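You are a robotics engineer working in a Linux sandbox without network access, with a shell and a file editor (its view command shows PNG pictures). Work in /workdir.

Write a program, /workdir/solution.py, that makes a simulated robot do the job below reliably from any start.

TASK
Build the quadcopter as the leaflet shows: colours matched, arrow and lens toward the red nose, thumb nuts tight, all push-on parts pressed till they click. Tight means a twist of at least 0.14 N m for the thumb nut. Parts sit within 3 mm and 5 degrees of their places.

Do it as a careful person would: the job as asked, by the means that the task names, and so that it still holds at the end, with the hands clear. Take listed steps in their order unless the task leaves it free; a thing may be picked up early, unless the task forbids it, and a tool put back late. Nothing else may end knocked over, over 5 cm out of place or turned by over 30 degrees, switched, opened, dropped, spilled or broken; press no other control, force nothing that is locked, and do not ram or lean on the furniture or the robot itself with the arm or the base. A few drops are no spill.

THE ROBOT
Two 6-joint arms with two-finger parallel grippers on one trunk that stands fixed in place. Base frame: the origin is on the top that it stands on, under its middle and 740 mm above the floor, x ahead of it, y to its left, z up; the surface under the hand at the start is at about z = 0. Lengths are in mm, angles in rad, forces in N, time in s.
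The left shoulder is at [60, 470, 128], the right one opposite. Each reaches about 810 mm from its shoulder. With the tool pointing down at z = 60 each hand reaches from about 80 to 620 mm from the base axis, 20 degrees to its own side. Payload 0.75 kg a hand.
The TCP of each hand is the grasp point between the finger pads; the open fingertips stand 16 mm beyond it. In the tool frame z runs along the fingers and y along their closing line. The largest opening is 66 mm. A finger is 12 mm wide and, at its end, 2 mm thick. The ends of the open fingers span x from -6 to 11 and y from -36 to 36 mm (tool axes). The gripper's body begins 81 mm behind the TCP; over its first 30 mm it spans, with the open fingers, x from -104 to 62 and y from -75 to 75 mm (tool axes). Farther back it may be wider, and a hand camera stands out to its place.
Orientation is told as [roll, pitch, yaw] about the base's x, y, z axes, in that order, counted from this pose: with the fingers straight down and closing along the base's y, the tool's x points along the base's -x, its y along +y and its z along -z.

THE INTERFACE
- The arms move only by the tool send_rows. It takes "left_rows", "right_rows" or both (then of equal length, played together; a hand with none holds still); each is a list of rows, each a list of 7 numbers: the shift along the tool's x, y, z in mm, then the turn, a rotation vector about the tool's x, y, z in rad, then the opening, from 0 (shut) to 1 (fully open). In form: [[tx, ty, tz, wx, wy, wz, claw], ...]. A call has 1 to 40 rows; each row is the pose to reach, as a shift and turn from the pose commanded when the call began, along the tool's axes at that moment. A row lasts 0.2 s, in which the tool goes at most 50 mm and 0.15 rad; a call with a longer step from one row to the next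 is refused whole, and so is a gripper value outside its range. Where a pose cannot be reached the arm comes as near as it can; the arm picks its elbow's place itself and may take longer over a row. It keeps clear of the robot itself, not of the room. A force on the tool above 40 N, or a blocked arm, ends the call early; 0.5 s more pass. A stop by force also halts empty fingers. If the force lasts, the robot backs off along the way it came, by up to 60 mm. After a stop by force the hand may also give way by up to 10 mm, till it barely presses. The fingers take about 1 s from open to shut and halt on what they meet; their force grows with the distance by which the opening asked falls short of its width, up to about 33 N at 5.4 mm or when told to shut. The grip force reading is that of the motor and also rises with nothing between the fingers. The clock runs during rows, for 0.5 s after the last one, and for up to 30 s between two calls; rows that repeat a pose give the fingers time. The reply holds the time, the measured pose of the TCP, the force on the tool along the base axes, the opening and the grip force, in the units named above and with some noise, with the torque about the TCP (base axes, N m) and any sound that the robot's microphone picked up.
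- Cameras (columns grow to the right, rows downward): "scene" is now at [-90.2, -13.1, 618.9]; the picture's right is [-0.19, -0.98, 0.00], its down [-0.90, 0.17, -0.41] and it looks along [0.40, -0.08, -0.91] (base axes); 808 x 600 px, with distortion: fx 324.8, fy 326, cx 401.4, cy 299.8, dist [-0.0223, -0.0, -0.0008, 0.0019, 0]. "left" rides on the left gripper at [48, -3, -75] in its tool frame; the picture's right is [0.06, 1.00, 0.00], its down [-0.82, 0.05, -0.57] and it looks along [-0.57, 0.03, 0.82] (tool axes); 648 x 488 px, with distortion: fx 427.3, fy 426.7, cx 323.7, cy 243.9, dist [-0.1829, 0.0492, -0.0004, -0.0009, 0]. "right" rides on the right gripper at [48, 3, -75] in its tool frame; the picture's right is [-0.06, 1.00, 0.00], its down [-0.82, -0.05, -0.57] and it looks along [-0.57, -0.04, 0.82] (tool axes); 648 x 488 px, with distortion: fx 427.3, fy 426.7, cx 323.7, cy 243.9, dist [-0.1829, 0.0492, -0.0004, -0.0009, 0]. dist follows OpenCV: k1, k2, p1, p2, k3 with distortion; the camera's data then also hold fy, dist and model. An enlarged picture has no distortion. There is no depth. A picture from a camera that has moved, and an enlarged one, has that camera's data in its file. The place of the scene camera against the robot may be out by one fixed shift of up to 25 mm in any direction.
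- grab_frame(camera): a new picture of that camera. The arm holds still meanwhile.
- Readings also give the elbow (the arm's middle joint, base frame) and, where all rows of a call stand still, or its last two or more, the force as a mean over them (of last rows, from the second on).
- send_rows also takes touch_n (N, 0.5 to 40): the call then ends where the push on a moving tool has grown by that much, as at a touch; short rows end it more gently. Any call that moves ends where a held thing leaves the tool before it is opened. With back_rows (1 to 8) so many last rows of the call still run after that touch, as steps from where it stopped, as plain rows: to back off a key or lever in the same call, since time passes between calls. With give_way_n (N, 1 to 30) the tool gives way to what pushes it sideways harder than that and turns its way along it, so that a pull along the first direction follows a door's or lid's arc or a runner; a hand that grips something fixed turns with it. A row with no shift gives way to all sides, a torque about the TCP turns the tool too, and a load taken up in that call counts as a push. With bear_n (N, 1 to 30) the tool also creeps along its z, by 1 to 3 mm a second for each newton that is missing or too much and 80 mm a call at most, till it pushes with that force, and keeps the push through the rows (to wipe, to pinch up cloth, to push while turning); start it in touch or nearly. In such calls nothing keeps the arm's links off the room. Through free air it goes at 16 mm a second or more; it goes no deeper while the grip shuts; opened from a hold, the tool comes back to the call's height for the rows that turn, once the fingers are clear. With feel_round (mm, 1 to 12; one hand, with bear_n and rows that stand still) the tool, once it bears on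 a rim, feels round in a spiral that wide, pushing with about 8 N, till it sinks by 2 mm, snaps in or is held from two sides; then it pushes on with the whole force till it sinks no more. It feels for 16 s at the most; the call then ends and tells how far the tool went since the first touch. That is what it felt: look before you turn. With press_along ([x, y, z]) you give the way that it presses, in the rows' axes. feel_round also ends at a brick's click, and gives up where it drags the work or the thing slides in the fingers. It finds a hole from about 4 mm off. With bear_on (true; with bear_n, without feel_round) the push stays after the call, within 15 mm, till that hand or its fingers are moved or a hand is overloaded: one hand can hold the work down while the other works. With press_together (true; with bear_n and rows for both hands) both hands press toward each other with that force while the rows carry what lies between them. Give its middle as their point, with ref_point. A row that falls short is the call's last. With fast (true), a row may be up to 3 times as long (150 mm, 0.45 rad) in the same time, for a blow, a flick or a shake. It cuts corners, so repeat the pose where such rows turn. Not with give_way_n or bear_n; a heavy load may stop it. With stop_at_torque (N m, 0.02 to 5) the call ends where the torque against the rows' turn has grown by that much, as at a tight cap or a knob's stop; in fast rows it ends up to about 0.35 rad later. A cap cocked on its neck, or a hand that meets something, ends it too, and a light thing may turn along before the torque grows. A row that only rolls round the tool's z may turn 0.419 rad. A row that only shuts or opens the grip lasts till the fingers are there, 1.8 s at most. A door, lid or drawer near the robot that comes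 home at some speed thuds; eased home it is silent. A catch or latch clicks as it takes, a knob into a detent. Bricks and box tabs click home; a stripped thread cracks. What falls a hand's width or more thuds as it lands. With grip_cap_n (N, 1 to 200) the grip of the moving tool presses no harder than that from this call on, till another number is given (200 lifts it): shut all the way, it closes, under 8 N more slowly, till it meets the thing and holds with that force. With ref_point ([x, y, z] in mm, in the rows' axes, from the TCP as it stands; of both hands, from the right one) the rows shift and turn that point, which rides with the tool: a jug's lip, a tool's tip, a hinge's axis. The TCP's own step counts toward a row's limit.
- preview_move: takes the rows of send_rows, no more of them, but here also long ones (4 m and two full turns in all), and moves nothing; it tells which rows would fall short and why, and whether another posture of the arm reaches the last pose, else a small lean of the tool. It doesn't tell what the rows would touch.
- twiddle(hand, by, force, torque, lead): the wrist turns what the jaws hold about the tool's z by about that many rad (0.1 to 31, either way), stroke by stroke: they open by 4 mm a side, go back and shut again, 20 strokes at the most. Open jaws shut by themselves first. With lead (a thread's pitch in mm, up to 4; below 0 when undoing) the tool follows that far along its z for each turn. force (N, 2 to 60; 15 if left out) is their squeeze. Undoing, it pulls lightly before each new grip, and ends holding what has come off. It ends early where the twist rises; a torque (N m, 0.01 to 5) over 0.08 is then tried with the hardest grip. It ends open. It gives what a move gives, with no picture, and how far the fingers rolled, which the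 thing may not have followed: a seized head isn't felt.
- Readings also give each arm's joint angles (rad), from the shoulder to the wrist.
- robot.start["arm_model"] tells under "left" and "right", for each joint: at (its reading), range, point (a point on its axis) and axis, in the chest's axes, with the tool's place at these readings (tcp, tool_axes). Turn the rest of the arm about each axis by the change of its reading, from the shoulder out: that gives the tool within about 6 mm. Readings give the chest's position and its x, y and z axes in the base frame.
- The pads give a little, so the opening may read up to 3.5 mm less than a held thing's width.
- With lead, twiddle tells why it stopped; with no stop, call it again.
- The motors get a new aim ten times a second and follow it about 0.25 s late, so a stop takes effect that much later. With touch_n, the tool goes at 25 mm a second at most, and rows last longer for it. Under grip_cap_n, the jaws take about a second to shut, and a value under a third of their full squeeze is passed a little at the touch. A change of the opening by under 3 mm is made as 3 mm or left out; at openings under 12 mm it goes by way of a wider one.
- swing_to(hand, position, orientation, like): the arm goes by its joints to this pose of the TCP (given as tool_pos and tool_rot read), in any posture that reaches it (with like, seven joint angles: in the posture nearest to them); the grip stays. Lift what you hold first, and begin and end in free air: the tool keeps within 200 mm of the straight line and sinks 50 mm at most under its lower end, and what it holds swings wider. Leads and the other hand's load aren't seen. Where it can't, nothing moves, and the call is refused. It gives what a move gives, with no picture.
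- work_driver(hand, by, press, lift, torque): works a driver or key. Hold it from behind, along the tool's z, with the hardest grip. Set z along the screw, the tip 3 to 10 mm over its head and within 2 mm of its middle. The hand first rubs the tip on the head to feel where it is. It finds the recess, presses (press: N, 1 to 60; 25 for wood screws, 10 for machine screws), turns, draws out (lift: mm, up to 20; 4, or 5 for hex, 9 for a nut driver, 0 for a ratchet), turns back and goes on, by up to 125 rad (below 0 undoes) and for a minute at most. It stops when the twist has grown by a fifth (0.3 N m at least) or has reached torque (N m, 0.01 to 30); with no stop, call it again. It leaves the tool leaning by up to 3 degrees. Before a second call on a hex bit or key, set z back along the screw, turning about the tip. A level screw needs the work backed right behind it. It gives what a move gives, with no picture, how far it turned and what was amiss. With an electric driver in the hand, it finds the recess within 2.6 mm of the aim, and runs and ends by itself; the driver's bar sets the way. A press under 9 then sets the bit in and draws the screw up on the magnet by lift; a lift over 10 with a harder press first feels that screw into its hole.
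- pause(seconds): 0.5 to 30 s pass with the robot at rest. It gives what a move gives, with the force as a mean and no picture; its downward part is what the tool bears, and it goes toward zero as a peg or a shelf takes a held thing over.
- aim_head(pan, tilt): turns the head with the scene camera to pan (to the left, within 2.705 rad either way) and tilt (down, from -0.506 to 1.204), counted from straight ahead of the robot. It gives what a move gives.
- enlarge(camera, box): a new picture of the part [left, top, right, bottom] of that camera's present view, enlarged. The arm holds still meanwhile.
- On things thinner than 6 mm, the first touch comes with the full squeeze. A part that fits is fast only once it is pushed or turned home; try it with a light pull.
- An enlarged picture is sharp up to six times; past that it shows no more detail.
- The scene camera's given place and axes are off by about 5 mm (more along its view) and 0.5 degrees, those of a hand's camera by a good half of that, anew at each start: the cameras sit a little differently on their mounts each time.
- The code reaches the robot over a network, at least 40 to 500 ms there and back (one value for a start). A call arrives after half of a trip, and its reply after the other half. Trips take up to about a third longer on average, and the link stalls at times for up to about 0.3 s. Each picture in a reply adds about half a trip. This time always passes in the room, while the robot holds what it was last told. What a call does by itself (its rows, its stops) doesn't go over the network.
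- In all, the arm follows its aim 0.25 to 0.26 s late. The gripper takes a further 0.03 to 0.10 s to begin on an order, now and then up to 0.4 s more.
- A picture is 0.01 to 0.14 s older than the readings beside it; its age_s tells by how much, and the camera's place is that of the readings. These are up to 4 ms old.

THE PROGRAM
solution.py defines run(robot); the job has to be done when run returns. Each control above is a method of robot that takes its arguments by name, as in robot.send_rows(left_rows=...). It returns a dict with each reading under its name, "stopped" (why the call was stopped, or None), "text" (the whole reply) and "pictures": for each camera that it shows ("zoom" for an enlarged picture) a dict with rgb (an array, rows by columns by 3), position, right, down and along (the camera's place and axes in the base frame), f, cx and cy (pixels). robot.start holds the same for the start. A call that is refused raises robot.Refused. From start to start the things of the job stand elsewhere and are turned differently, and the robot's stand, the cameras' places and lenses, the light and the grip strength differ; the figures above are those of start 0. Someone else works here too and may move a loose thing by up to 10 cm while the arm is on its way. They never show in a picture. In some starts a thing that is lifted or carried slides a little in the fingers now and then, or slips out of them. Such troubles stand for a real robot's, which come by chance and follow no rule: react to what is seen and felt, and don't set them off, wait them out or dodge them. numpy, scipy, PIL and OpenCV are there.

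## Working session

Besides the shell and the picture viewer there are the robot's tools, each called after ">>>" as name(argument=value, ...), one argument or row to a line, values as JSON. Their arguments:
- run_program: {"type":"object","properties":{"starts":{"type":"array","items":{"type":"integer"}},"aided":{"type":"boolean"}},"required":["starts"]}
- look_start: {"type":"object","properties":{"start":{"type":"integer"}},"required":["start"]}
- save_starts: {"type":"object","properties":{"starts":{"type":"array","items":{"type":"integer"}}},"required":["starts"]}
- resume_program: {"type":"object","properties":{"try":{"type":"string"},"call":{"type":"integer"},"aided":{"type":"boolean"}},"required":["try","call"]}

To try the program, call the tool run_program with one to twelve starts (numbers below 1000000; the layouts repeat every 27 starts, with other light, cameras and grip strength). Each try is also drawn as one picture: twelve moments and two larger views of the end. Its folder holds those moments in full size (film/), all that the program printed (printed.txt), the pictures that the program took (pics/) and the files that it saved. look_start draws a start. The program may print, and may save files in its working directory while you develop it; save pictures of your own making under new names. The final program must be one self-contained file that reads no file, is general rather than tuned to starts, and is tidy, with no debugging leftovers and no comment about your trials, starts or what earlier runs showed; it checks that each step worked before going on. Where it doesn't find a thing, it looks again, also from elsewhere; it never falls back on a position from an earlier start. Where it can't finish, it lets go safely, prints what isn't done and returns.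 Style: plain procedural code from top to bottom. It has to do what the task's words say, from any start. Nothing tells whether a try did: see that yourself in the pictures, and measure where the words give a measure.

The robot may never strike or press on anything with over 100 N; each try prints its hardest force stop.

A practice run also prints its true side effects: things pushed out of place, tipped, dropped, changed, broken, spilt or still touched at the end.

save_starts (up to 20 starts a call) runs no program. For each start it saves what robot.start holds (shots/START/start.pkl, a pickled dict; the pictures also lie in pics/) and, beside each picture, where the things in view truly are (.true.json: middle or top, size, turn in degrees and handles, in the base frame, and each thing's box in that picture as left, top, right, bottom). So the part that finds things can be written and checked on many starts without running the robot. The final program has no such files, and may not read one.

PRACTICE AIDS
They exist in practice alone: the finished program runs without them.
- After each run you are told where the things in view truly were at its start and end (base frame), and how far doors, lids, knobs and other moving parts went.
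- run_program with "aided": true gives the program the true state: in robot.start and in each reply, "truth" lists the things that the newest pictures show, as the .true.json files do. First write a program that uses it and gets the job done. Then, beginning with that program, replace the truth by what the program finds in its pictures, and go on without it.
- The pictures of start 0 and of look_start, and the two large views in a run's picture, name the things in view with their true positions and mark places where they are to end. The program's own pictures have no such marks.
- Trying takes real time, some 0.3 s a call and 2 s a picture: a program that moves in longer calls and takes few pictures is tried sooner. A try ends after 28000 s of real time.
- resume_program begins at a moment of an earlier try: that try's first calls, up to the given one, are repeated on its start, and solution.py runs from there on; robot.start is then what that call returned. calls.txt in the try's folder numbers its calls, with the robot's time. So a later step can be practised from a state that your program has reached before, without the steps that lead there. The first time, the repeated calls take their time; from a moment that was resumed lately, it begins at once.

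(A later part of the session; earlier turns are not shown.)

```bash
cd /workdir/dev; sed -n 1000,1520p src.py
```

```text
def step_to(w, hand, point, place, free=True, twist=(0, 0, 0)):
    """One small step of the tool's point toward a place; gives what is left of the way."""
    if not send(w, hand, shifts_to(w, hand, point, [place], twist) * 2, free=free):
        raise Setback(f"the {hand} hand met something")
    return place - apply(true_tool(w, hand), point)


def steer(w, hand, point, goal, tolerance, stride=4.0):
    """Brings the tool to the goal in strides, and then its point sideways to within the tolerance."""
    start, place = apply(true_tool(w, hand), point), apply(goal, point)
    count, held_up = int(np.ceil(norm(place - start) / stride + 0.01)), 0
    for k in range(1, count + 8):
        twist = gap(true_tool(w, hand), goal)[3:]
        twist *= min(1, 0.06 / max(norm(twist), 1e-6)) * (norm(twist) > 0.007 and k <= count + 2)
        share = np.minimum(k / count * np.array([1.5, 1.5, 1]), 1)
        miss = step_to(w, hand, point, start + (place - start) * share, twist=twist)
        held_up = held_up + 1 if miss[2] < -2.2 else 0
        if held_up > 2 or miss[2] < -7:
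            raise Setback(f"the {hand} hand is held up")
        if k >= count and norm(miss * (1, 1, 0.4)) < tolerance * (1 + 0.1 * (k - count)):
            break
    return miss


def sink(w, hand, point, way, stride=2.0):
    """Moves the tool's point by way without correcting, so that what it meets can guide it."""
    start = apply(true_tool(w, hand), point)
    shares = np.linspace(0, 1, int(np.clip(norm(way) / stride, 1, 30)) + 2)[1:]
    aims = shifts_to(w, hand, point, start + shares[:, None] * way)
    return send(w, hand, aims + aims[-1:], free=False)


def pressing(w, hand, point, force):
    """The command under which the tool, held up at its point where it is, presses down with this force."""
    joints = joint_reading(w, hand)
    levers = -(lever(tool_reading(w, hand)[:3, :3] @ point) @ jacobian(hand, joints))[2] / 1000
    middle, half = play(hand, joints)
    return links(hand, joints + middle + levers * force / JOINT_STIFFNESS + half * np.clip(levers * force, -1, 1))[6]


def press(w, hand, point, force):
    """Goes over gently to pressing straight down with the force; none lets go of the push."""
    start, step = w["aim"][hand], gap(w["aim"][hand], pressing(w, hand, point, force))
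    aims = [nudged(start, step * share) for share in np.linspace(0, 1, int(norm(step[:3]) / 4) + 3)[1:]]
    return send(w, hand, aims + aims[-1:] * 2, free=False)


def wrist_of(hand, tool):
    return tool[:3, 3] - WRIST_TO_TCP * tool[:3, 2] - SHOULDER[hand]


def within_reach(hand, tool, span=596.0):
    """The tool drawn toward the shoulder as far as the arm's length demands."""
    wrist = wrist_of(hand, tool)
    excess = norm(wrist[:2]) - np.sqrt(span ** 2 - wrist[2] ** 2)
    return shift(-max(excess, 0) * level(wrist)) @ tool


def lifted(hand, tool):
    return within_reach(hand, shift(0, 0, max(TRAVEL_HEIGHT - tool[2, 3], 0)) @ tool)


def in_the_clear(hand, tool):
    """The nearest pose where the hand can swing and roll clear of the pole, the leaflet and its own base."""
    x, y, _ = wrist_of(hand, tool)
    waist, reach = np.arctan2(y, x), np.hypot(x, y)
    around = shift(SHOULDER[hand])
    return (around @ turn(0, 0, np.clip(waist, -1.2, 1.2)) @ shift(np.clip(reach, 240, 420) - reach)
            @ turn(0, 0, -waist) @ inv(around) @ tool)


def travel(w, hand, goal, opening=None):
    """Takes the tool up, across and down to a true pose."""
    start, end = w["aim"][hand], reading_for(w, hand, goal)
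    stops = [start, lifted(hand, start), lifted(hand, end)]
    if norm(gap(start, end) * (1, 1, 0, 200, 200, 200)) > 90:
        stops[2:2] = [in_the_clear(hand, stop) for stop in stops[1:]]
    aims = [aim for k, (a, b) in enumerate(zip(stops, stops[1:])) if norm(a - b) > 0.01 for aim in leg(hand, a, b, k == 0)]
    last = aim_to_reach(w, hand, goal, joints_for(hand, stops[-1]))
    follow(w, hand, aims + leg(hand, stops[-1], last, True), opening)


def station(hand, inward, reach, height, tilt=0.0, roll=0.0):
    """A pose by the waist's turn toward the middle, the distance from the shoulder and the lean outward."""
    side = 1 if hand == "right" else -1
    return (shift(*SHOULDER[hand][:2]) @ turn(0, 0, side * inward) @ shift(reach, 0, height) @ turn(0, -tilt, 0)
            @ FINGERS_DOWN @ turn(0, 0, -side * roll))


def bend_elbow(w, hand):
    """Draws in an arm that is stretched so far that rows could fold its elbow the wrong way."""
    if w["reply"][hand + "_joint angles"][3] < 0.45:
        goal = station(hand, 0.6, 330, 260)
        waist, shoulder, elbow, _, wrist, _ = joints_for(hand, goal).tolist()
        take_reply(w, hand, w["robot"].swing_to(hand=hand, position=goal[:3, 3].tolist(), orientation=[0.0, 0.0, waist],
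                                                like=[-waist, shoulder, 0.0, elbow, 0.0, wrist, 0.0]), True)
        say('swung', w["reply"][hand + "_joint angles"])  #D


def park(w, hand):
    goal = station(hand, 0, 280, 260)
    if tool_reading(w, hand)[2, 3] > 230 and norm(tool_reading(w, hand)[:3, 3] - goal[:3, 3]) > 50:
        follow(w, hand, leg(hand, w["aim"][hand], goal, False))
    elif norm(tool_reading(w, hand)[:3, 3] - goal[:3, 3]) > 50:
        travel(w, hand, goal)


def make_room_for(w, hand):
    park(w, HANDS[1 - HANDS.index(hand)])


# ---------------------------------------------------------------- planning

CELL, CORNER_OF_MAP, MAP_SIZE = 2.0, np.array([-160.0, -840.0]), (840, 500)
LEAFLET_GRID = np.stack(np.meshgrid(np.arange(400, 700, 6.0), np.arange(-360, 361, 6.0), 0.0), -1)[:, :, 0]
LEAFLET_HEIGHT, LEAFLET_LEAN = 270.0, 0.42
POLE, ROOM = (20.0, 0.0), 14.0
# per kind: where the fingertips go (x, z), the width between them, and the turns of the hand that will do
ROUND = np.arange(12) * PI / 6
GRIPS = dict(body=(0, 2, 59.6, (0, PI)), arm=(17.8, 1.5, 18.1, (0, PI)), deck=(4, 4.8, 35.7, (0, PI)),
             nut=(0, 5, 19.6, ROUND), controller=(0, 6.5, 30, ROUND[::3]), canopy=(0, 5, 42, ROUND[::3]),
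             battery=(0, 13, 30, (0, PI)), camera=(0, 8, 20, (0, PI)), antenna=(0, 37, 13.7, ROUND),
             propeller=(0, 3, 14.9, (0, PI, 0.35, -0.35, PI + 0.35, PI - 0.35)))


def note_free_mat(w, shot):
    """Marks the mat that a picture shows at the back of the table; the leaflet stands on the rest."""
    seen = apply(inv(shot["camera"]), LEAFLET_GRID)
    rays = np.clip(seen[..., :2] / np.maximum(seen[..., 2:], 1), -1.3, 1.3)
    pixels = (to_pixels(shot["pics"][0], rays) / 2).astype(np.float32)
    w["free"] |= cv2.remap(shot["mat"].astype(np.uint8), pixels, None, cv2.INTER_NEAREST)


def cells(points):
    return np.clip(np.round((points[..., :2] - CORNER_OF_MAP) / CELL), 0, np.array(MAP_SIZE[::-1]) - 1).astype(np.int32)


def height_maps(w, *but):
    """The heights of all that stands on the table, widened by a small, a middling and a large margin."""
    heights = np.zeros(MAP_SIZE, np.float32)
    shapes = [apply(part["pose"], s["points"]) for part in lying(w, *but) for s in part["solids"]]
    shapes += [drum(56, 0, 30, *POLE), drum(34, 0, 900, *POLE)]
    shapes += [drum(r, 0, z, *SHOULDER[hand][:2]) for hand in HANDS for r, z in ((104, 25), (70, 200))]
    for points in sorted(shapes, key=lambda points: points[:, 2].max()):
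        cv2.fillConvexPoly(heights, cv2.convexHull(cells(points)), float(points[:, 2].max()))
    covered = 1 - cv2.morphologyEx(w["free"], cv2.MORPH_OPEN, np.ones((3, 3)))
    covered = cv2.morphologyEx(covered, cv2.MORPH_OPEN, np.ones((25, 9)))
    covered[:, 36::-1] = np.cumprod(covered[:, 36::-1], 1)
    covered *= covered[:, [36]]
    col, row = cells(LEAFLET_GRID).transpose(2, 0, 1)
    leaflet = np.zeros_like(heights)
    leaflet[row, col] = np.minimum(np.cumsum(covered, 1) * 6 / LEAFLET_LEAN, LEAFLET_HEIGHT) * covered
    heights = np.maximum(heights, cv2.dilate(leaflet, np.ones((11, 11))))
    return np.array([cv2.dilate(heights, cv2.getStructuringElement(cv2.MORPH_ELLIPSE, (n, n))) for n in (3, 7, 15)])


def hand_points(opening):
    """Points on the fingers, and on the rail, camera block and wrist as they sweep on the approach, in the tool's frame."""
    grid = np.mgrid[0:1:4j, 0:1:2j, 0:1:12j].reshape(3, -1).T
    low, high = np.array([(-1, 0, 16), (9.5, 2, 16)]), np.array([(-28, 0, -60), (24, 50, -60)])
    across = np.c_[grid[:, :2], np.zeros(len(grid))]
    tip, root = (ends[0] + across * (ends[1] - ends[0]) for ends in (low, high))
    finger = tip + (root - tip) * grid[:, 2:] ** 1.5 + (0, opening / 2, 0)
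    boxes = [np.mgrid[x0:x1:6j, -y:y:7j, z0:z1:3j].reshape(3, -1).T
             for x0, x1, y, z0, z1 in ((-34, 34, 78, -62, -185), (-104, -34, 26, -70, -195), (34, 62, 24, -70, -175),
                                       (-35, 35, 35, -160, -305))]
    return np.vstack([finger, finger * (1, -1, 1), *boxes])


def strain(hand, tool):
    """What a pose costs the arm: nothing in the middle of its range, infinitely much beyond it."""
    wrist, joints = wrist_of(hand, tool), joints_for(hand, tool)
    room, reach = np.minimum(joints - JOINT_LOW, JOINT_HIGH - joints), norm(wrist[:2])
    to_pole = POLE - SHOULDER[hand][:2]
    past_pole = norm(to_pole - wrist[:2] * np.clip(to_pole @ wrist[:2] / reach ** 2, 0, 1))
    if norm(wrist) > 594 or room.min() < 0.12 or joints[4] < 0.3 or abs(joints[3]) > 2 or reach < 178 or past_pole < 90:
        return np.inf
    return ((max(norm(wrist) - 520, 0) / 50) ** 2 + (max(230 - reach, 0) / 30) ** 2 + (max(130 - past_pole, 0) / 20) ** 2
            + max(0.4 - room.min(), 0) * 4)


def crowding(maps, points):
    """What it costs that the points come near other things."""
    col, row = cells(points).T
    touching, close, near = (maps[:, row, col] > points[:, 2]).any(1)
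    return np.inf if touching or points[:, 2].min() < 0.4 else 3 * close + 0.7 * near


def is_upright(pose):
    return pose[2, 2] > 0.9


def holds(part, pose, loose):
    """The ways to take a part: (cost, the tool's pose in the part's frame); loose ones do for carrying only."""
    x, z, width, yaws = GRIPS[part["kind"]]
    cants, found = (0, 0.14, -0.14, 0.28, -0.28) if loose else (0,), []
    if not is_upright(pose):
        for cost, lean in [(0, -0.79), (0.1, -0.92), (0.1, -0.66)] + [(1, -1.6), (1.5, -1.3), (1.5, -1.9), (3, -2.2)] * loose:
            for yaw, cant in product((0, PI), cants):
                found.append((cost + 10 * abs(cant),
                              shift(x, 0, 41) @ turn(0, 0, cant) @ turn(0, lean, 0) @ turn(0, 0, yaw) @ FINGERS_DOWN @ shift(2 * UP - TIP)))
        return found
    leans = (0, 0.17, -0.17, 0.35, -0.35, 0.55, -0.55)[:7 if loose else 1 if part["kind"] == "nut" else 5]
    for yaw, lean, cant in product(yaws, leans, cants):
        rise = 5 * abs(lean) + (width / 2 + 8) * abs(cant)
        height = max(z, 1.5 + rise) if loose else z + rise
        cost = 12 * lean ** 2 + 2 * abs(lean) + 25 * abs(cant) + (part["kind"] == "propeller") * abs(np.sin(yaw))
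        if height + (width / 2) * abs(cant) < min(top_of(part), 9 if part["kind"] in ("arm", "deck", "body") else 99) - 1:
            found.append((cost, shift(x, 0, height) @ turn(0, 0, yaw) @ turn(cant, lean, 0) @ FINGERS_DOWN @ shift(-TIP)))
    return found


def clear_opening(part):
    return min(GRIPS[part["kind"]][2] + 13, FULL_OPENING)


def pose_cost(maps, hand, tool, points):
    cost = strain(hand, tool)
    return cost + crowding(maps, apply(tool, points)) if cost < np.inf else cost


def takings(maps, part, pose, loose):
    """The feasible ways to take a part at this pose: (cost, hand, hold), the cheapest first."""
    points, ways = hand_points(clear_opening(part)), []
    for cost, hold in holds(part, pose, loose):
        for hand in HANDS:
            tried = sum(hand == other and norm(gap(hold, failed)[3:]) < 0.1 for other, failed in part["failed"])
            ways.append((cost + 2 * tried + pose_cost(maps, hand, pose @ hold, points), hand, hold))
    return sorted((way for way in ways if way[0] < np.inf), key=lambda way: way[0])


def carryings(maps, part, ways, goals):
    """Each of these takings with each goal that it can bring the part to: (cost, hand, hold, goal)."""
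    points = hand_points(GRIPS[part["kind"]][2] + 5)
    plans = [(cost + pose_cost(maps, hand, goal @ hold, points), hand, hold, goal) for cost, hand, hold in ways for goal in goals]
    return sorted((plan for plan in plans if plan[0] < np.inf), key=lambda plan: plan[0])


def direct_plans(maps, part, pose, goals):
    """The ways to bring a part from this pose straight to one of its seats."""
    return carryings(maps, part, takings(maps, part, pose, False)[:16], goals) if is_upright(pose) else []


def least_cost(maps, part, goals, hands=HANDS):
    """What it costs at best to put the part on its seat, if it could be held in any way."""
    plans = carryings(maps, part, [(cost, hand, hold) for cost, hold in holds(part, np.eye(4), False) for hand in hands], goals[:4])
    return plans[0][0] if plans else np.inf


def seats(kind, corner):
    """The poses in the body's frame that a part of this kind may end in."""
    if kind in TRAYS:
        seat = shift(TRAYS[kind], 0, DECK_TOP)
    elif kind == "deck":
        seat = shift(0, 0, DECK_TOP - 4)
    else:
        x, z = dict(arm=(0, 8), nut=(0, DECK_TOP), propeller=(MOTOR_REACH, 36.2))[kind]
        seat = CORNERS[corner] @ shift(STUD_CIRCLE + x, 0, z)
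    yaws = dict(nut=ROUND, antenna=ROUND, propeller=ROUND, canopy=ROUND[::3], battery=(0, PI)).get(kind, (0,))
    return [seat @ turn(0, 0, yaw) for yaw in yaws]


def stretch(hand, places):
    """A rough cost of working at these places."""
    reach = norm(np.asarray(places)[..., :2] - SHOULDER[hand][:2], axis=-1)
    return (np.maximum(reach - 470, 0) / 60) ** 2 + (np.maximum(250 - reach, 0) / 40) ** 2


def footprint(site, points):
    """How far the points on the table lie outside the finished drone at this site."""
    x, y = np.abs(apply(inv(site), points)[..., :2]).T
    along = np.clip((x + y) / 2, 0, 78)
    return np.minimum(np.hypot(x - along, y - along) - 14, np.hypot(np.maximum(x - 72, 0), y) - 26)


def corners_of(part):
    return apply(part["pose"], np.vstack([s["points"][::3] for s in part["solids"]]))


def apart(part, other):
    return norm(corners_of(part)[:, None, :2] - corners_of(other)[None, :, :2], axis=2).min()


def clearance(site, kind, points, extra):
    """The room between the points and the drone at this site, which may swing round a little as its nuts come tight."""
    margin = 20 + extra * (1 + (kind == "propeller"))
    return np.minimum(footprint(site, points), footprint(site @ turn(0, 0, -0.018 * extra), points)) - margin


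def on_site(site, part, extra=0.0):
    return clearance(site, part["kind"], corners_of(part), extra).min() < 0


def site_cost(site):
    """How awkward the drone is to work on there."""
    motors = np.array([apply(site @ corner, (STUD_CIRCLE + MOTOR_REACH, 0, 0)) for corner in CORNERS])
    studs = np.array([apply(site @ corner, (STUD_CIRCLE, 0, 0)) for corner in CORNERS])
    places = np.vstack([motors, studs, apply(site, [(x, 0, 0) for x in set(TRAYS.values())])])
    near_pole = np.maximum(np.repeat([135, 170, 135], 4) - norm(places[:, :2] - POLE, axis=1), 0) / 15
    either = np.minimum(*(stretch(hand, places) for hand in HANDS))
    return (near_pole ** 2).sum() + either.sum() + 0.25 * sum(stretch(hand, places).sum() for hand in HANDS)


def choose_site(w):
    """The place to build the drone: in reach of both hands and with little to clear away."""
    sites = [w["body"]["pose"]] + [shift(x, y) @ turn(0, 0, yaw) for x in range(190, 261, 14) for y in range(-45, 46, 15)
                                   for yaw in np.arange(24) * PI / 12]
    costs = np.array([site_cost(site) for site in sites]) - 1.5 * (np.arange(len(sites)) == 0)
    return sites[min(np.argsort(costs)[:200],
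                     key=lambda k: costs[k] + 1.2 * sum(on_site(sites[k], part, ROOM) for part in lying(w, w["body"])))]


def free_spots(w, maps, part, start, hands, onward):
    """A few roomy spots on the table for one of the hands to lay the part on; onward: each hand's cost at the seat."""
    spots = np.mgrid[110:470:20, -400:401:20, 0:1].reshape(3, -1).T.astype(float)
    col, row = cells(spots).T
    room = cv2.distanceTransform((maps[0] == 0).astype(np.uint8), cv2.DIST_L2, 3)[row, col] * CELL
    site = w["body"]["pose"] if w["body"].get("built") else w["site"]
    room = np.minimum(room, clearance(site, part["kind"], spots, ROOM) + 10) - min(part["radius"], 60)
    cost = (np.min([stretch(hand, spots) for hand in hands], 0) + np.maximum(35 - room, 0) ** 2 / 200
            + np.min([2 * stretch(hand, spots) + min(onward[hand], 99) for hand in HANDS], 0)
            + norm(spots - start, axis=1) / 600 + np.where(room < 10, np.inf, 0))
    chosen = []
    while len(chosen) < 5 and cost.min() < np.inf:
        chosen.append(spots[cost.argmin()])
        cost[norm(spots - chosen[-1], axis=1) < 50] = np.inf
    return chosen


def layings(part, spot):
    """The part on the spot, turned various ways: upright, and also as it lay if that was otherwise."""
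    rests = part["rests"][:1] + [part["rest"]] * (not is_upright(part["rest"]))
    return [shift(spot) @ turn(0, 0, yaw) @ rest for rest in rests for yaw in np.arange(8) * PI / 4]


def onward_cost(maps, part, pose, goals):
    """What it will cost to bring a part on from this pose to its seat."""
    plans = direct_plans(maps, part, pose, goals) if is_upright(pose) else takings(maps, part, pose, False)
    return (plans[0][0] if plans else 40) + 15 * (not is_upright(pose))


def relay_plans(w, maps, part, goals):
    """The ways to lay a part down elsewhere, with what the rest of its way would cost added."""
    ways, plans = takings(maps, part, part["pose"], True), []
    ways = ways[:8] + [way for way in ways[8:] if abs(way[2][2, 2]) < 0.97][:12]
    onward = {hand: least_cost(maps, part, goals, [hand]) for hand in HANDS}
    for spot in free_spots(w, maps, part, part["pose"][:3, 3], {hand for _, hand, _ in ways}, onward) if ways else []:
        for pose in layings(part, spot):
            for cost, *plan in carryings(maps, part, ways, [pose])[:1]:
                plans.append((cost + onward_cost(maps, part, pose, goals), *plan))
    return sorted(plans, key=lambda plan: plan[0])


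# ---------------------------------------------------------------- looking for parts

# waist's turn toward the middle, distance from the shoulder, lean outward
LOOKOUTS = [(-0.26, 420, 0.61), (0.44, 420, 0.61), (1.08, 430, 0.61), (1.36, 270, 0.61), (0.61, 260, 0.52), (-0.17, 260, 0.52)]


def lose(part, where):
    """Takes a part off the map, to be looked for from there outward."""
    part.update(place="table", pose=None, merit=0.0, last=where, sought=False)


def find_drone(w, shot):
    """Looks for the partly built drone around its last place."""
    body = w["body"]
    merit, pose, information = best_match(w, shot, body, all_turns(body, body["last"], body["rest"]), 140)
    if merit > 0.14:
        put_on_map(w, body, pose)
        learn(w, shot, body, pose, information)


def look_out(w, hand, goal):
    make_room_for(w, hand)
    if tool_reading(w, hand)[2, 3] < 230:
        park(w, hand)
    follow(w, hand, leg(hand, w["aim"][hand], goal, False), FULL_OPENING)
    shot = take_shot(w, hand)
    if w["body"].get("built") and w["body"]["pose"] is None:
        find_drone(w, shot)
    if not w["body"].get("built") or w["body"]["pose"] is not None:
        take_stock(w, shot)
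    dbg_pic(shot, 'lookout', [(p["solids"], p["pose"]) for p in lying(w)])  #D
    return shot


def lookouts(w, scatter=0.0):
    """The poses from which the free hands overlook the table; scatter varies them."""
    return [(hand, station(hand, inward + 0.08 * a, reach + 25 * b, 330 - 40 * abs(a), tilt, 2.85))
            for hand in HANDS if not w["held"][hand] for inward, reach, tilt in LOOKOUTS
            for a, b in [scatter * np.random.uniform(-1, 1, 2)]]


def survey(w):
    """Maps the whole table."""
    for hand in HANDS:
        bend_elbow(w, hand)
    for hand, goal in lookouts(w):
        note_free_mat(w, look_out(w, hand, goal))
    w["surveyed"] = True
    say('missing', [name_of(p) for p in w["parts"] if p["pose"] is None]); checkpoint(w, 'survey')  #D


def search(w, part):
    """Looks for a part that is not on the map, first near its last place."""
    part["sought"] = True
    for hand, goal in sorted(lookouts(w, 1.0), key=lambda lookout: norm(lookout[1][:2, 3] - part["last"][:2])):
        look_out(w, hand, goal)
        if part["pose"] is not None:
            return
    raise Setback(f"the {name_of(part)} is nowhere to be seen")


def overlook(w, hand, part, tool):
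    """A pose drawn back from the tool's at a part, and aside where there is room, so that the camera sees all of it."""
    back = within_reach(hand, tool @ shift(0, 0, -75))
    aside = within_reach(hand, shift(min(0.6 * part["radius"], 50) * level(tool[:3, 0])) @ back, 590)
    return aside if pose_cost(height_maps(w), hand, aside, hand_points(FULL_OPENING)) < 4 else back


def look_at(w, hand, part):
    return take_shot(w, hand, middle_of(part), part["radius"] + 14)


def confirm(w, shot, part):
    """Makes sure from nearby that a part lies as the map has it; else corrects the map and gives up the move."""
    where = middle_of(part)
    if part.get("built") or part["pose"][2, 3] > part["rest"][2, 3] + 3:
        merit, pose = 1.0, part["pose"]
    else:
        merit, pose, information = best_match(w, shot, part, all_turns(part, where, part["rest"]), 25, part["pose"])
    if merit > 0.15:
        pose = nearest_look(part, pose) if is_upright(pose) else pose
        if norm(apply(pose, part["middle"]) - where) > 14 or abs(wrapped(yaw_of(pose @ inv(part["pose"])))) > 0.3:
            put_on_map(w, part, pose)
            learn(w, shot, part, pose, information)
            raise Setback(f"the {name_of(part)} lies otherwise than it did")
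        doubt(w, part, [3, 3, 0, 0, 0, 0.05])
        if observe(w, shot, part, 15):
            return
    lose(part, where)
    if part is not w["body"]:
        take_stock(w, shot)
    raise Setback(f"the {name_of(part)} is not where it was")


# ---------------------------------------------------------------- handling

def squared(part, grip):
    """The grip as the flat fingers allow it: the gripped faces parallel to them and midway between them."""
    x, z = GRIPS[part["kind"]][:2]
    across = grip[:3, :3] @ part["across"]
    pinch = apply(grip, (x, 0, z))
    return shift(pinch * (1, 0, 1)) @ turn(np.cross(across, (0, 1, 0))) @ shift(-pinch) @ grip


def fit_grip(w, shot, part):
    """Measures how the held part sits in the fingers, also if it has slid or tipped there."""
    others, results = in_the_way(w, shot, part, shot["tool"]), []
    spread = [4, 0.3, 4, 0.005, 0.12, 0.08 if part["kind"] == "propeller" else 0.005]
    for slide, tip in [(0, 0)] + [(slide, tip) for slide in (0, 5, 10) for tip in (0, 0.2, -0.2, 0.5, -0.5)][1:]:
        pose = shot["tool"] @ shift(TIP) @ turn(0, tip, 0) @ shift(slide * UP - TIP) @ squared(part, part["grip"])
        found = fit(shot["pics"][:1], shot["camera"], part["solids"], pose, spread, others, (20, 10, 5), shot["tool"])[0]
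        found, quality, count, _ = fit(shot["pics"], shot["camera"], part["solids"], found, spread, others, (8, 4), shot["tool"], pose)
        results.append((quality * min(1, count / 20), inv(shot["tool"]) @ found))
        if results[0][0] > 0.45:
            break
    quality, grip = max(results, key=lambda result: result[0])
    say('grip', name_of(part), 'q', quality, len(results), 'change', deg(gap(part["grip"], grip)), 'open', w["reply"][shot["hand"] + "_opening"])  #D
    if quality < 0.3:
        dump(w, shot, 'badgrip')  #D
        raise Setback(f"the {name_of(part)} is not made out in the fingers")
    part["grip"] = grip


def gripping(w, hand, kind):
    return -4.5 < w["reply"][hand + "_opening"] - GRIPS[kind][2] < 2.5


def pick(w, hand, part, hold):
    """Takes a part and lifts it."""
    make_room_for(w, hand)
    part["failed"].append((hand, hold))
    travel(w, hand, overlook(w, hand, part, part["pose"] @ hold), FULL_OPENING)
    shot = look_at(w, hand, part)
    dbg_pic(shot, 'look1', [(part["solids"], part["pose"])])  #D
    confirm(w, shot, part)
    for other in lying(w, part):
        if norm(middle_of(other) - middle_of(part)) < 130 and in_view(shot, middle_of(other)):
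            observe(w, shot, other, 0 if other is w["body"] else 10)
    clear = 8 + min(16 - apply(inv(hold), part["solids"][0]["points"])[:, 2].min(), 22) if is_upright(part["pose"]) else 22
    move_to(w, hand, part["pose"] @ hold @ shift(0, 0, -clear - 14), clear_opening(part))
    move_to(w, hand, part["pose"] @ hold @ shift(0, 0, -clear))
    shot = look_at(w, hand, part)
    dbg_pic(shot, 'look2', [(part["solids"], part["pose"])])  #D
    if not observe(w, shot, part):
        raise Setback(f"the {name_of(part)} is not where it was")
    steer(w, hand, TIP, part["pose"] @ hold, 0.9, 5)
    set_jaws(w, hand, 0)
    say('closed', w["reply"][hand + "_opening"], w["reply"][hand + "_grasp_force"], deg(gap(true_tool(w, hand), part["pose"] @ hold)))  #D
    if not gripping(w, hand, part["kind"]):
        raise Setback(f"the fingers missed the {name_of(part)}")
    tool = true_tool(w, hand)
    part["across"] = level(hold[:3, 1])
    part["grip"] = squared(part, inv(tool) @ part["pose"])
    part.update(pose=None, place="hand")
    w["held"][hand] = part
    move_to(w, hand, within_reach(hand, shift(0, 0, 45) @ tool))
    shot = take_shot(w, hand, apply(true_tool(w, hand) @ part["grip"], part["middle"]), part["radius"] + 8)
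    dbg_pic(shot, 'held', [(part["solids"], shot["tool"] @ part["grip"])])  #D
    fit_grip(w, shot, part)


def let_go(w, hand, rise):
    """Opens the fingers a little and draws them back."""
    w["held"][hand] = None
    if w["claw"][hand] == 0:
        set_jaws(w, hand, w["reply"][hand + "_opening"] + 8)
```

```bash
cd /workdir/dev; sed -n 1520,2068p src.py
```

```text
        set_jaws(w, hand, w["reply"][hand + "_opening"] + 8)
    tool = true_tool(w, hand)
    sink(w, hand, TIP, -25 * tool[:3, 2], 5)
    move_to(w, hand, within_reach(hand, tool @ shift(0, 0, -rise)))


def set_down(w, hand, part, goal):
    """Lays the held part on the table and looks how it has come to lie."""
    travel(w, hand, within_reach(hand, shift(0, 0, 35) @ goal @ inv(part["grip"])))
    fit_grip(w, take_shot(w, hand), part)
    tool = goal @ inv(part["grip"])
    move_to(w, hand, shift(0, 0, 12) @ tool)
    point = apply(part["grip"], part["middle"])
    steer(w, hand, point, shift(0, 0, 4) @ tool, 3, 8)
    sink(w, hand, point, -7 * UP)
    part.update(place="table", failed=[])
    put_on_map(w, part, true_tool(w, hand) @ part["grip"], (5, 5, 0.15, 0.003, 0.003, 0.1))
    let_go(w, hand, 55)
    move_to(w, hand, overlook(w, hand, part, tool), FULL_OPENING)
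    shot = look_at(w, hand, part)
    dbg_pic(shot, 'down', [(part["solids"], part["pose"])])  #D
    confirm(w, shot, part)


def carry(w, part, plans):
    """Lays a part elsewhere on the table by the best of the plans; with none, it makes room around the part."""
    if not plans:
        neighbours = [other for other in lying(w, part, w["body"]) if apart(part, other) < 45]
        options = [(relay_plans(w, height_maps(w, other), other, goals_of(w, other)), other)
                   for other in sorted(neighbours, key=lambda other: apart(part, other))[:3]]
        plans, part = next((option for option in options if option[0]), ([], part))
    if not plans:
        raise Setback(f"no way is found to move the {name_of(part)}")
    _, hand, hold, goal = plans[0]
    say('===== carry', name_of(part), round(plans[0][0], 1), hand, middle_of(part), goal[:2, 3])  #D
    pick(w, hand, part, hold)
    set_down(w, hand, part, goal)


# ---------------------------------------------------------------- fitting parts to the drone

# per kind: how far above its seat it first meets the drone, and below what height it has gone on
ENTRY = dict(arm=(20.8, 2.2), deck=(11.8, 2.2), nut=(7.8, 5.3), controller=(4.5, 3.2), canopy=(5, 3.6), battery=(10, 5),
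             camera=(4.5, 3.2), antenna=(8.4, 5.5), propeller=(8, 4.5))
BESIDE = [(0, 0), (0, 0), (1, 1), (-1, -1), (1, -1), (-1, 1)]


def fitted(w, *but):
    return [part for part in w["parts"] if part["place"] == "drone" and not any(part is other for other in but)]


def on_seat(w, kind, corner):
    return next((part for part in fitted(w) if (part["kind"], part["corner"]) == (kind, corner)), None)


def base_of(w, part):
    """The part that carries this one's seat, if that is not the body."""
    if part["kind"] == "propeller":
        return on_seat(w, "arm", part["corner"])
    return on_seat(w, "deck", None) if part["kind"] in TRAYS else None


def rebuild_drone(w):
    """Makes the body's model that of the drone as far as it is built."""
    solids = [solid(apply(part["seat"], s["points"]), s["colour"]) for part in fitted(w) for s in part["solids"]]
    w["body"].update(bulk(w["body"]["bare"] + solids), built=bool(solids))


def fit_on_drone(w, shot, part, spread, reaches=(8, 4)):
    """Measures where a part sits on the drone; gives that and the fit's quality."""
    body = w["body"]
    others = [(body["bare"], body["pose"]), *((other["solids"], body["pose"] @ other["seat"]) for other in fitted(w, part)),
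              *in_the_way(w, shot, body, body["pose"])]
    pose = body["pose"] @ part["seat"]
    found = fit(shot["pics"][:1], shot["camera"], part["solids"], pose, spread, others, reaches)[0]
    found, quality, count, _ = fit(shot["pics"], shot["camera"], part["solids"], found, spread, others, (6, 4), prior=pose)
    return inv(body["pose"]) @ found, quality * min(1, count / 20)


def settle(w, part, seat):
    """Notes where a part sits within the play of its holes."""
    off = inv(part["ideal"]) @ seat
    slack = 0.8 if part["kind"] in ("arm", "deck") else 1.5
    part["seat"] = part["ideal"] @ shift(np.clip(off[:3, 3], -slack, slack) * (1, 1, 0)) @ turn(0, 0, yaw_of(off))
    rebuild_drone(w)


def watch_drone(w, shot):
    """Finds the drone near its place on the map, or else takes it off the map."""
    body = w["body"]
    if observe(w, shot, body):
        return
    dump(w, shot, 'nodrone')  #D
    pivot = shift(shot["tool"][:3, 3])
    turned = [pivot @ turn(0, 0, yaw) @ inv(pivot) @ body["pose"] for yaw in np.arange(-4, 5) * 0.12]
    put_on_map(w, body, best_match(w, shot, body, turned, 25)[1], spread=(3, 3, 0.15, 0.003, 0.003, 0.03))
    if observe(w, shot, body):
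        return
    lose(body, middle_of(body))
    raise Setback("the drone is not where it was")


def target_of(w, part, base_seat=None):
    """Where the part has to go, given how the part that carries it sits."""
    base = base_of(w, part)
    if base is None:
        return w["body"]["pose"] @ part["ideal"]
    return w["body"]["pose"] @ (base["seat"] if base_seat is None else base_seat) @ inv(base["ideal"]) @ part["ideal"]


def sight_seat(w, hand, part, close=True):
    """Looks at the held part and its seat in one picture; gives the seat's pose."""
    between = (target_of(w, part)[:3, 3] + apply(true_tool(w, hand) @ part["grip"], part["middle"])) / 2
    shot = take_shot(w, hand, between if close else None, part["radius"] + 22)
    fit_grip(w, shot, part)
    before = inv(shot["camera"]) @ target_of(w, part)  #D
    watch_drone(w, shot)
    base, seat = base_of(w, part), None
    if base is not None:
        seat, quality = fit_on_drone(w, shot, base, [0.6, 0.6, 0.3, 0.004, 0.004, 0.02], (6, 3))
        say('base', quality, deg(gap(base["seat"], seat)))  #D
        seat = seat if quality > 0.25 else base["seat"]
        settle(w, base, seat)
    say('seat moved', deg(gap(shot["camera"] @ before, target_of(w, part, seat))))  #D
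    dbg_pic(shot, 'seat', [(w["body"]["solids"], w["body"]["pose"]), (part["solids"], shot["tool"] @ part["grip"])])  #D
    return target_of(w, part, seat)


def vantage(w, hand, part, target):
    """A pose above and near the seat from which the camera sees enough of the drone past the held part."""
    body, pic, tool, choices = w["body"], w["lens"][hand], target @ inv(part["grip"]), []
    rise, maps = max(top_of(body) + 18 - target[2, 3], 30), height_maps(w)
    for x, y in np.mgrid[-70:71:35, -70:71:35].reshape(2, -1).T:
        pose = within_reach(hand, shift(x * level(tool[:3, 0]) + y * level(tool[:3, 1]) + rise * UP) @ tool, 585)
        view = inv(pose @ w["mount"][hand])
        hiding = [(fingers(GRIPS[part["kind"]][2]), view @ pose), (part["solids"], view @ pose @ part["grip"])]
        rim = outline(pic, body["solids"], view @ body["pose"], hiding, 12)
        inside = in_frame(pic, to_pixels(pic, rim["rays"]), 40)
        slopes = edge_slopes(view, body["pose"], rim["points"][inside], rim["normals"][inside], pic["f"])[2]
        cov = inv(slopes.T @ slopes + np.diag(1 / np.square([5, 5, 5, 0.02, 0.02, 0.1])))
        across = lever(target[:3, 3] - body["pose"][:3, 3])[:2]
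        error = np.sqrt(np.trace(across @ cov @ across.T) + cov[5, 5] * min(part["radius"], 50) ** 2)
        choices.append((error + 0.002 * np.hypot(x, y) + 0.3 * min(pose_cost(maps, hand, pose, hand_points(40)), 20), pose))
    return min(choices, key=lambda choice: choice[0])[1]


def sight_closely(w, hand, part, target, height):
    """Looks at the seat from this height over it; the deck, which hides the drone, goes a little aside for that."""
    tool = target @ inv(part["grip"])
    if part["kind"] == "deck":
        move_to(w, hand, shift(0, 0, 24) @ tool)
        move_to(w, hand, shift(30 * level(tool[:3, 0]) + 24 * UP) @ tool)
    elif height:
        move_to(w, hand, shift(0, 0, height) @ tool)
    return sight_seat(w, hand, part)


def line_up(w, hand, part):
    """Brings the held part to just over its seat; gives the seat's pose."""
    mouth = ENTRY[part["kind"]][0]
    over = vantage(w, hand, part, target_of(w, part))
    travel(w, hand, over)
    target = sight_seat(w, hand, part, close=False)
    tool = target @ inv(part["grip"])
    if norm(wrist_of(hand, tool)) > 599 or -tool[2, 2] < np.cos(0.12 if part["kind"] == "nut" else 0.55):
        raise Setback(f"the {name_of(part)} cannot reach its seat as it is held")
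    move_to(w, hand, within_reach(hand, shift(0, 0, over[2, 3] - tool[2, 3]) @ tool))
    target = sight_closely(w, hand, part, target, mouth + 11)
    steer(w, hand, part["grip"][:3, 3], shift(0, 0, mouth + 2.5) @ target @ inv(part["grip"]), 0.7, 3)
    say('at mouth', deg(gap(shift(0, 0, mouth + 2.5) @ target, true_tool(w, hand) @ part["grip"])))  #D
    return target


def height_over(w, hand, part, place):
    return (true_tool(w, hand) @ part["grip"])[2, 3] - place[2]


def circle(w, hand, point):
    """Circles lightly on the rim that holds the tool's point up, so that the part can drop in."""
    centre = apply(true_tool(w, hand), point) - 1.2 * UP
    places = [centre + radius * np.array([np.cos(a), np.sin(a), 0]) for radius in (2, 3, 4) for a in np.arange(6) * PI / 3]
    send(w, hand, shifts_to(w, hand, point, places + [centre] * 2), free=False)
    doubt(w, w["body"], [2, 2, 0, 0, 0, 0.03])


def lower(w, hand, part, place):
    """Lowers the part toward the place till it is held up; gives its height over the place."""
    point, (mouth, enough), circled = part["grip"][:3, 3], ENTRY[part["kind"]], False
    height = wanted = height_over(w, hand, part, place)
    while wanted > -3:
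        wanted -= 1.7 if wanted < 6 or wanted > mouth - 4 else 3.5
        step_to(w, hand, point, place + wanted * UP, free=wanted > mouth + 0.5)
        height = height_over(w, hand, part, place)
        say('   lower', wanted, apply(true_tool(w, hand), point) - place)  #D
        if height - wanted > 2.6:
            press(w, hand, point, 4)
            before, height = height, height_over(w, hand, part, place)
            say('   nudge', apply(true_tool(w, hand), point) - place)  #D
            if before - height < 0.8:
                if circled or height < enough:
                    break
                circle(w, hand, point)
                say('   CIRCLE', apply(true_tool(w, hand), point) - place)  #D
                place, circled = np.r_[apply(true_tool(w, hand), point)[:2], place[2]], True
            wanted = height_over(w, hand, part, place)
    return height


def slide_on(w, hand, part, target):
    """Lowers the part onto its seat; where it is held up, it lifts it, looks again and tries beside."""
    mouth, enough = ENTRY[part["kind"]]
    for x, y in BESIDE:
        height = lower(w, hand, part, apply(target, (x, y, 0)))
        say('ATTEMPT', name_of(part), (x, y), 'height', height)  #D
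        if height < enough:
            return
        sink(w, hand, part["grip"][:3, 3], 4 * UP)
        doubt(w, w["body"], [1.5, 1.5, 0, 0, 0, 0.02])
        target = sight_closely(w, hand, part, target, None)
        start = mouth if part["kind"] == "deck" else min(height, mouth)
        steer(w, hand, part["grip"][:3, 3], target @ shift(0, 0, start + 2.5) @ inv(part["grip"]), 0.8, 3)
    raise Setback(f"the {name_of(part)} does not go onto its seat")


def push_home(w, hand, point, forces, give):
    """Presses harder and harder till a snap is heard or the hand has sunk by give mm; tells whether it snapped."""
    snaps, start = w["snaps"], apply(true_tool(w, hand), point)[2]
    for force in forces:
        ran = press(w, hand, point, force)
        say('   pressed', force, apply(true_tool(w, hand), point)[2] - start, w["reply"][hand + "_wrist_force"])  #D
        if not ran or w["snaps"] > snaps or apply(true_tool(w, hand), point)[2] < start - give:
            break
    press(w, hand, point, 0)
    return w["snaps"] > snaps


def check_seat(w, hand, part):
    """Looks whether a part sits on its seat; if it doesn't, it counts as loose again."""
    body = w["body"]
    doubt(w, body, [1.5, 1.5, 0, 0, 0, 0.02])
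    shot = take_shot(w, hand, apply(body["pose"] @ part["seat"], part["middle"]), part["radius"] + 14)
    dbg_pic(shot, 'check', [(body["solids"], body["pose"])])  #D
    watch_drone(w, shot)
    yaw = 0.3 if part["kind"] == "propeller" else 0.05
    seat, quality = fit_on_drone(w, shot, part, [1, 1, 3, 0.05, 0.05, yaw], (14, 6))
    off = gap(part["seat"], seat)
    say('CHECK', name_of(part), part["fast"], 'q', quality, 'off seat', deg(off))  #D
    if part["fast"] or quality > 0.3 and norm(off[:3]) < 3 and norm(off[3:5]) < 0.07:
        settle(w, part, fit_on_drone(w, shot, part, [0.4, 0.4, 0.1, 0.002, 0.002, yaw / 2])[0])
        return
    dump(w, shot, 'unseated')  #D
    lose(part, apply(body["pose"] @ seat, part["middle"]))
    rebuild_drone(w)
    if quality > 0.3:
        put_on_map(w, part, body["pose"] @ seat, spread=(2, 2, 2, 0.05, 0.05, 0.05))
        part["pose"] = body["pose"] @ seat
    raise Setback(f"the {name_of(part)} does not sit right")


def hover_over(w, part, height, opening, yaws):
    """Brings an empty hand over a part on the drone, with its fingertips at this height over the part's foot."""
    maps, points = height_maps(w), hand_points(opening)
    tools = [w["body"]["pose"] @ part["seat"] @ shift(0, 0, height) @ turn(0, 0, yaw) @ FINGERS_DOWN @ shift(-TIP) for yaw in yaws]
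    cost, hand, tool = min(((pose_cost(maps, hand, tool, points), hand, tool) for hand in HANDS for tool in tools),
                           key=lambda way: way[0])
    if cost == np.inf:
        raise Setback(f"the {name_of(part)} on the drone is out of reach")
    make_room_for(w, hand)
    hold = inv(w["body"]["pose"]) @ tool
    travel(w, hand, shift(0, 0, 50) @ tool, FULL_OPENING)
    check_seat(w, hand, part)
    move_to(w, hand, shift(0, 0, 12) @ w["body"]["pose"] @ hold, opening)
    steer(w, hand, TIP, w["body"]["pose"] @ hold, 0.7, 4)
    return hand


def press_from_above(w, part):
    """Presses a part home with the fingertips on its top."""
    hand = hover_over(w, part, top_of(part) + 2.5, 5, ROUND)
    sink(w, hand, TIP, -4.5 * UP, 1.5)
    part["fast"] = push_home(w, hand, TIP, (6, 12, 17, 22, 26, 30), 6)
    let_go(w, hand, 45)
    check_seat(w, hand, part)
    if not part["fast"]:
        raise Setback(f"the {name_of(part)} does not click")


# ---------------------------------------------------------------- turning the nuts

ROLL_END, NUT_OPENING = 2.85, 32.0


def roll(w, hand, angle, rate=0.4, **options):
    """Rolls the hand about the middle of its fingertips."""
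    start, count = w["aim"][hand], int(abs(angle) / rate) + 1
    aims = [start @ shift(TIP) @ turn(0, 0, angle * k / count) @ shift(-TIP) for k in range(1, count + 1)]
    return send(w, hand, aims + aims[-1:] * 2, free=False, **options)


def grip_nut_anew(w, hand, nut):
    """With the open fingers over the nut: rolls back and takes it, with the fingers beside the battery tray's wall."""
    body = w["body"]
    across, now = yaw_of(inv(body["pose"]) @ true_tool(w, hand) @ FINGERS_DOWN), joint_reading(w, hand)[5]
    angles = np.linspace(-ROLL_END, PI - ROLL_END, 60) - now
    roll(w, hand, angles[(np.abs(np.cos(across - angles)) < 0.2) | (nut["seat"][0, 3] > 0)][0],
         opening=NUT_OPENING)
    doubt(w, body, [2, 2, 0, 0, 0, 0.05])
    shot = take_shot(w, hand)
    y = yaw_of(body["pose"])  #D
    dbg_pic(shot, 'nut', [(body['solids'], body['pose'])])  #D
    watch_drone(w, shot)
    seat, quality = fit_on_drone(w, shot, nut, [0.6, 0.6, 1, 0.003, 0.003, 0.01])
    say('drone turned', np.degrees(yaw_of(body['pose']) - y), 'nut', quality, seat[:3, 3] - nut["ideal"][:3, 3])  #D
    if quality < 0.25:
        check_seat(w, hand, nut)
    nut["seat"][2, 3] = np.clip(seat[2, 3], DECK_TOP, DECK_TOP + 4)
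    rebuild_drone(w)
    tips = apply(body["pose"], (*seat[:2, 3], DECK_TOP + 8))
    steer(w, hand, TIP, shift(tips) @ turn(0, 0, yaw_of(true_tool(w, hand) @ FINGERS_DOWN)) @ FINGERS_DOWN @ shift(-TIP), 0.9, 6)
    set_jaws(w, hand, 0)


def twist_on(w, hand):
    """The twist that the hand puts on the nut, from the torque reading and from how far the wrist trails."""
    lag = wrapped(joints_for(hand, w["aim"][hand])[5] - joint_reading(w, hand)[5])
    say('      twist', w["reply"][hand + "_ft_torque"][2], JOINT_STIFFNESS[5] * lag, 'j6', joint_reading(w, hand)[5], 'tip z', apply(true_tool(w, hand), TIP)[2] - DECK_TOP)  #D
    return (w["reply"][hand + "_ft_torque"][2] + JOINT_STIFFNESS[5] * lag) / 2


def stroke(w, hand):
    """One stroke on the nut while pressing the drone to the mat; gives the twist if the nut came up tight."""
    twists, brisk = [], True
    while joint_reading(w, hand)[5] < ROLL_END - 0.1 and gripping(w, hand, "nut"):
        left = ROLL_END - joint_reading(w, hand)[5]
        if brisk:
            press(w, hand, TIP, 7)
            if not roll(w, hand, left, 0.25, stop_at_torque=0.14):
                press(w, hand, TIP, 9)
            twist_on(w, hand)  #D
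            twists, brisk = [], False
            continue
        roll(w, hand, min(0.1, left))
        twists.append(twist_on(w, hand))
        if len(twists) > 1 and (min(twists[-2:]) > 0.27 or len(twists) > 11 or twists[-1] < max(twists) - 0.13):
            roll(w, hand, -twists[-1] / JOINT_STIFFNESS[5])
            return np.mean(sorted(twists)[-3:]) if min(twists[-2:]) < 0.27 else min(twists[-2:])
        brisk = len(twists) > 1 and max(twists) < 0.13
    return 0.0


def screw_down(w, hand, nut):
    """Runs the nut in the fingers down its stud till it is tight."""
    for count in range(24):
        twist = stroke(w, hand)
        say('STROKE', count, 'twist', twist)  #D
        press(w, hand, TIP, 0)
        set_jaws(w, hand, 25)
        if twist > 0.21:
            doubt(w, w["body"], [3, 3, 0, 0, 0, 0.08])
            nut.update(fast=True, seat=nut["ideal"].copy())
            rebuild_drone(w)
            return
        sink(w, hand, TIP, 13 * UP, 5)
        grip_nut_anew(w, hand, nut)
    raise Setback("a nut does not get tight")


# ---------------------------------------------------------------- the job

STEPS = ([("arm", corner) for corner in range(4)] + [("deck", None)] + [("nut", corner) for corner in range(4)]
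         + [(kind, None) for kind in ("controller", "canopy", "battery", "camera", "antenna")]
         + [("propeller", corner) for corner in range(4)])
SETBACKS_PER_STEP = 8


def suits(part, kind, corner):
    return part["kind"] == kind and (kind not in ("arm", "propeller") or part["colour"] == CORNER_COLOURS[corner])


def goals_of(w, part):
    """Where a loose part is to go in the end."""
    step = next(step for step in STEPS if suits(part, *step) and on_seat(w, *step) is None)
    return [w["site"] @ seat for seat in seats(*step)]


def clear_site(w, site, extra, step=None):
    """Lays aside what lies on the site, but for the parts that this step takes anyway."""
    for part in lying(w, w["body"]):
        if part["pose"] is not None and on_site(site, part, extra) and not (step and suits(part, *step)):
            carry(w, part, relay_plans(w, height_maps(w, part), part, goals_of(w, part)))


def prepare_site(w, kind, corner):
    """Has the body stand where both hands can work on it, with nothing else in the way."""
    body = w["body"]
    if body["pose"] is None:
        search(w, body)
    if w["site"] is None:
        w["site"] = choose_site(w)
        say('site', w["site"][:2, 3], np.degrees(yaw_of(w["site"])), site_cost(w["site"]), site_cost(body["pose"]))  #D
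    if site_cost(body["pose"]) > site_cost(w["site"]) + (6 if body.get("built") else 1.5):
        clear_site(w, w["site"], 0)
        maps = height_maps(w, body)
        carry(w, body, carryings(maps, body, takings(maps, body, body["pose"], True), [w["site"]]))
    clear_site(w, body["pose"], 0 if body.get("built") else ROOM, (kind, corner))


def fetch(w, kind, corner):
    """Takes a part for this step so that it can go straight to its seat; gives the hand and the part."""
    for _ in range(4):
        loose = [part for part in w["parts"] if part["place"] == "table" and suits(part, kind, corner)]
        if all(part["pose"] is None for part in loose):
            search(w, loose[0])
        goals, options = [w["body"]["pose"] @ seat for seat in seats(kind, corner)], []
        for part in [part for part in loose if part["pose"] is not None]:
            maps = height_maps(w, part)
            plans = direct_plans(maps, part, part["pose"], goals)
            options.append((plans[0] if plans else (np.inf,), part, maps))
        plan, part, maps = min(options, key=lambda option: option[0][0] - 20 * on_site(w["body"]["pose"], option[1]))
        if plan[0] > least_cost(maps, part, goals) + 4 or plan[0] == np.inf:
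            detours = relay_plans(w, maps, part, goals)
            if plan[0] == np.inf or detours and detours[0][0] + 3 < plan[0]:
                carry(w, part, detours)
                continue
        cost, hand, hold, goal = plan
        say('===== fetch', name_of(part), corner, round(cost, 1), hand, 'lean', np.degrees(np.arccos(-hold[2, 2])), middle_of(part))  #D
        part.update(corner=corner, ideal=inv(w["body"]["pose"]) @ goal, fast=False)
        pick(w, hand, part, hold)
        return hand, part
    raise Setback(f"no way is found to bring the {kind} to its seat")


def put_on(w, kind, corner):
    """Fetches a part, puts it on its seat and makes it fast if it is to be."""
    hand, part = fetch(w, kind, corner)
    slide_on(w, hand, part, line_up(w, hand, part))
    part.update(place="drone", seat=shift(0, 0, 3 * (kind == "nut")) @ inv(w["body"]["pose"]) @ target_of(w, part))
    w["held"][hand] = None
    rebuild_drone(w)
    if kind == "nut":
        screw_down(w, hand, part)
    elif kind in ("arm", "deck"):
        push_home(w, hand, TIP, (3,), 3)
    else:
        part["fast"] = push_home(w, hand, TIP, (9, 13, 17, 20, 23, 26), 3)
    let_go(w, hand, 45)
    check_seat(w, hand, part)
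    part["fast"] |= kind in ("arm", "deck")


def do_step(w, kind, corner):
    """Does what is left of a step."""
    if not w["surveyed"]:
        survey(w)
    for part in w["parts"]:
        if part["place"] == "table" and part["pose"] is None and not part["sought"]:
            search(w, part)
    prepare_site(w, kind, corner)
    part = on_seat(w, kind, corner)
    if part is None:
        put_on(w, kind, corner)
    elif kind == "nut":
        hand = hover_over(w, part, 21, NUT_OPENING, ROUND)
        grip_nut_anew(w, hand, part)
        screw_down(w, hand, part)
        let_go(w, hand, 45)
    elif kind in ("arm", "deck"):
        hover_over(w, part, 50, FULL_OPENING, ROUND)
        part["fast"] = True
    else:
        press_from_above(w, part)


def recover(w):
    """After a setback: gets both hands free and clear of the work."""
    for hand in HANDS:
        part, tool = w["held"][hand], true_tool(w, hand)
        if part:
            w["held"][hand] = None
            set_jaws(w, hand, 0)
            if w["reply"][hand + "_opening"] > 3:
                w["held"][hand] = part
                sink(w, hand, TIP, 25 * UP, 3)
            else:
                lose(part, apply(tool @ part["grip"], part["middle"]))
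        if not w["held"][hand] and tool[2, 3] < 110:
            let_go(w, hand, 70)
        bend_elbow(w, hand)
    for hand in HANDS:
        if w["held"][hand]:
            put_back(w, hand, w["held"][hand])


def put_back(w, hand, part):
    """Lays a held part on a free spot."""
    if part is w["body"]:
        goals = [w["site"]]
    else:
        if w["body"]["pose"] is None:
            search(w, w["body"])
        tool = true_tool(w, hand)
        goals = [goal for spot in free_spots(w, height_maps(w), part, tool[:3, 3], [hand], dict.fromkeys(HANDS, 0))
                 for goal in layings(part, spot)]
    plans = carryings(height_maps(w), part, [(0, hand, inv(part["grip"]))], goals)
    if not plans:
        raise Setback(f"no place is found to lay down the {name_of(part)}")
    make_room_for(w, hand)
    set_down(w, hand, part, plans[0][3])


def is_done(w, kind, corner):
    part = on_seat(w, kind, corner)
    return part is not None and part["fast"]


def build(w):
    """Takes the steps in their order; stops at one that fails again and again."""
    for kind, corner in STEPS:
        setbacks, shaken = 0, False
        while not is_done(w, kind, corner) or shaken:
            try:
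                if shaken:
                    recover(w)
                    shaken = False
                else:
                    do_step(w, kind, corner)
            except (Setback, w["robot"].Refused) as trouble:
                print(f"{kind}: {trouble}")
                say('SETBACK', kind, corner, trouble)  #D
                checkpoint(w, 'setback')  #D
                setbacks, shaken = setbacks + 1, True
                if setbacks > SETBACKS_PER_STEP:
                    return
        checkpoint(w, f'{kind}{corner}')  #D


def finish(w):
    """Frees and parks the hands and tells what is not done."""
    for hand in HANDS:
        try:
            if w["held"][hand]:
                recover(w)
            park(w, hand)
        except (Setback, w["robot"].Refused) as trouble:
            print(trouble)
    undone = [kind for kind, corner in STEPS if not is_done(w, kind, corner)]
    print("Not done: " + ", ".join(undone) if undone else "The quadcopter is built.")
```

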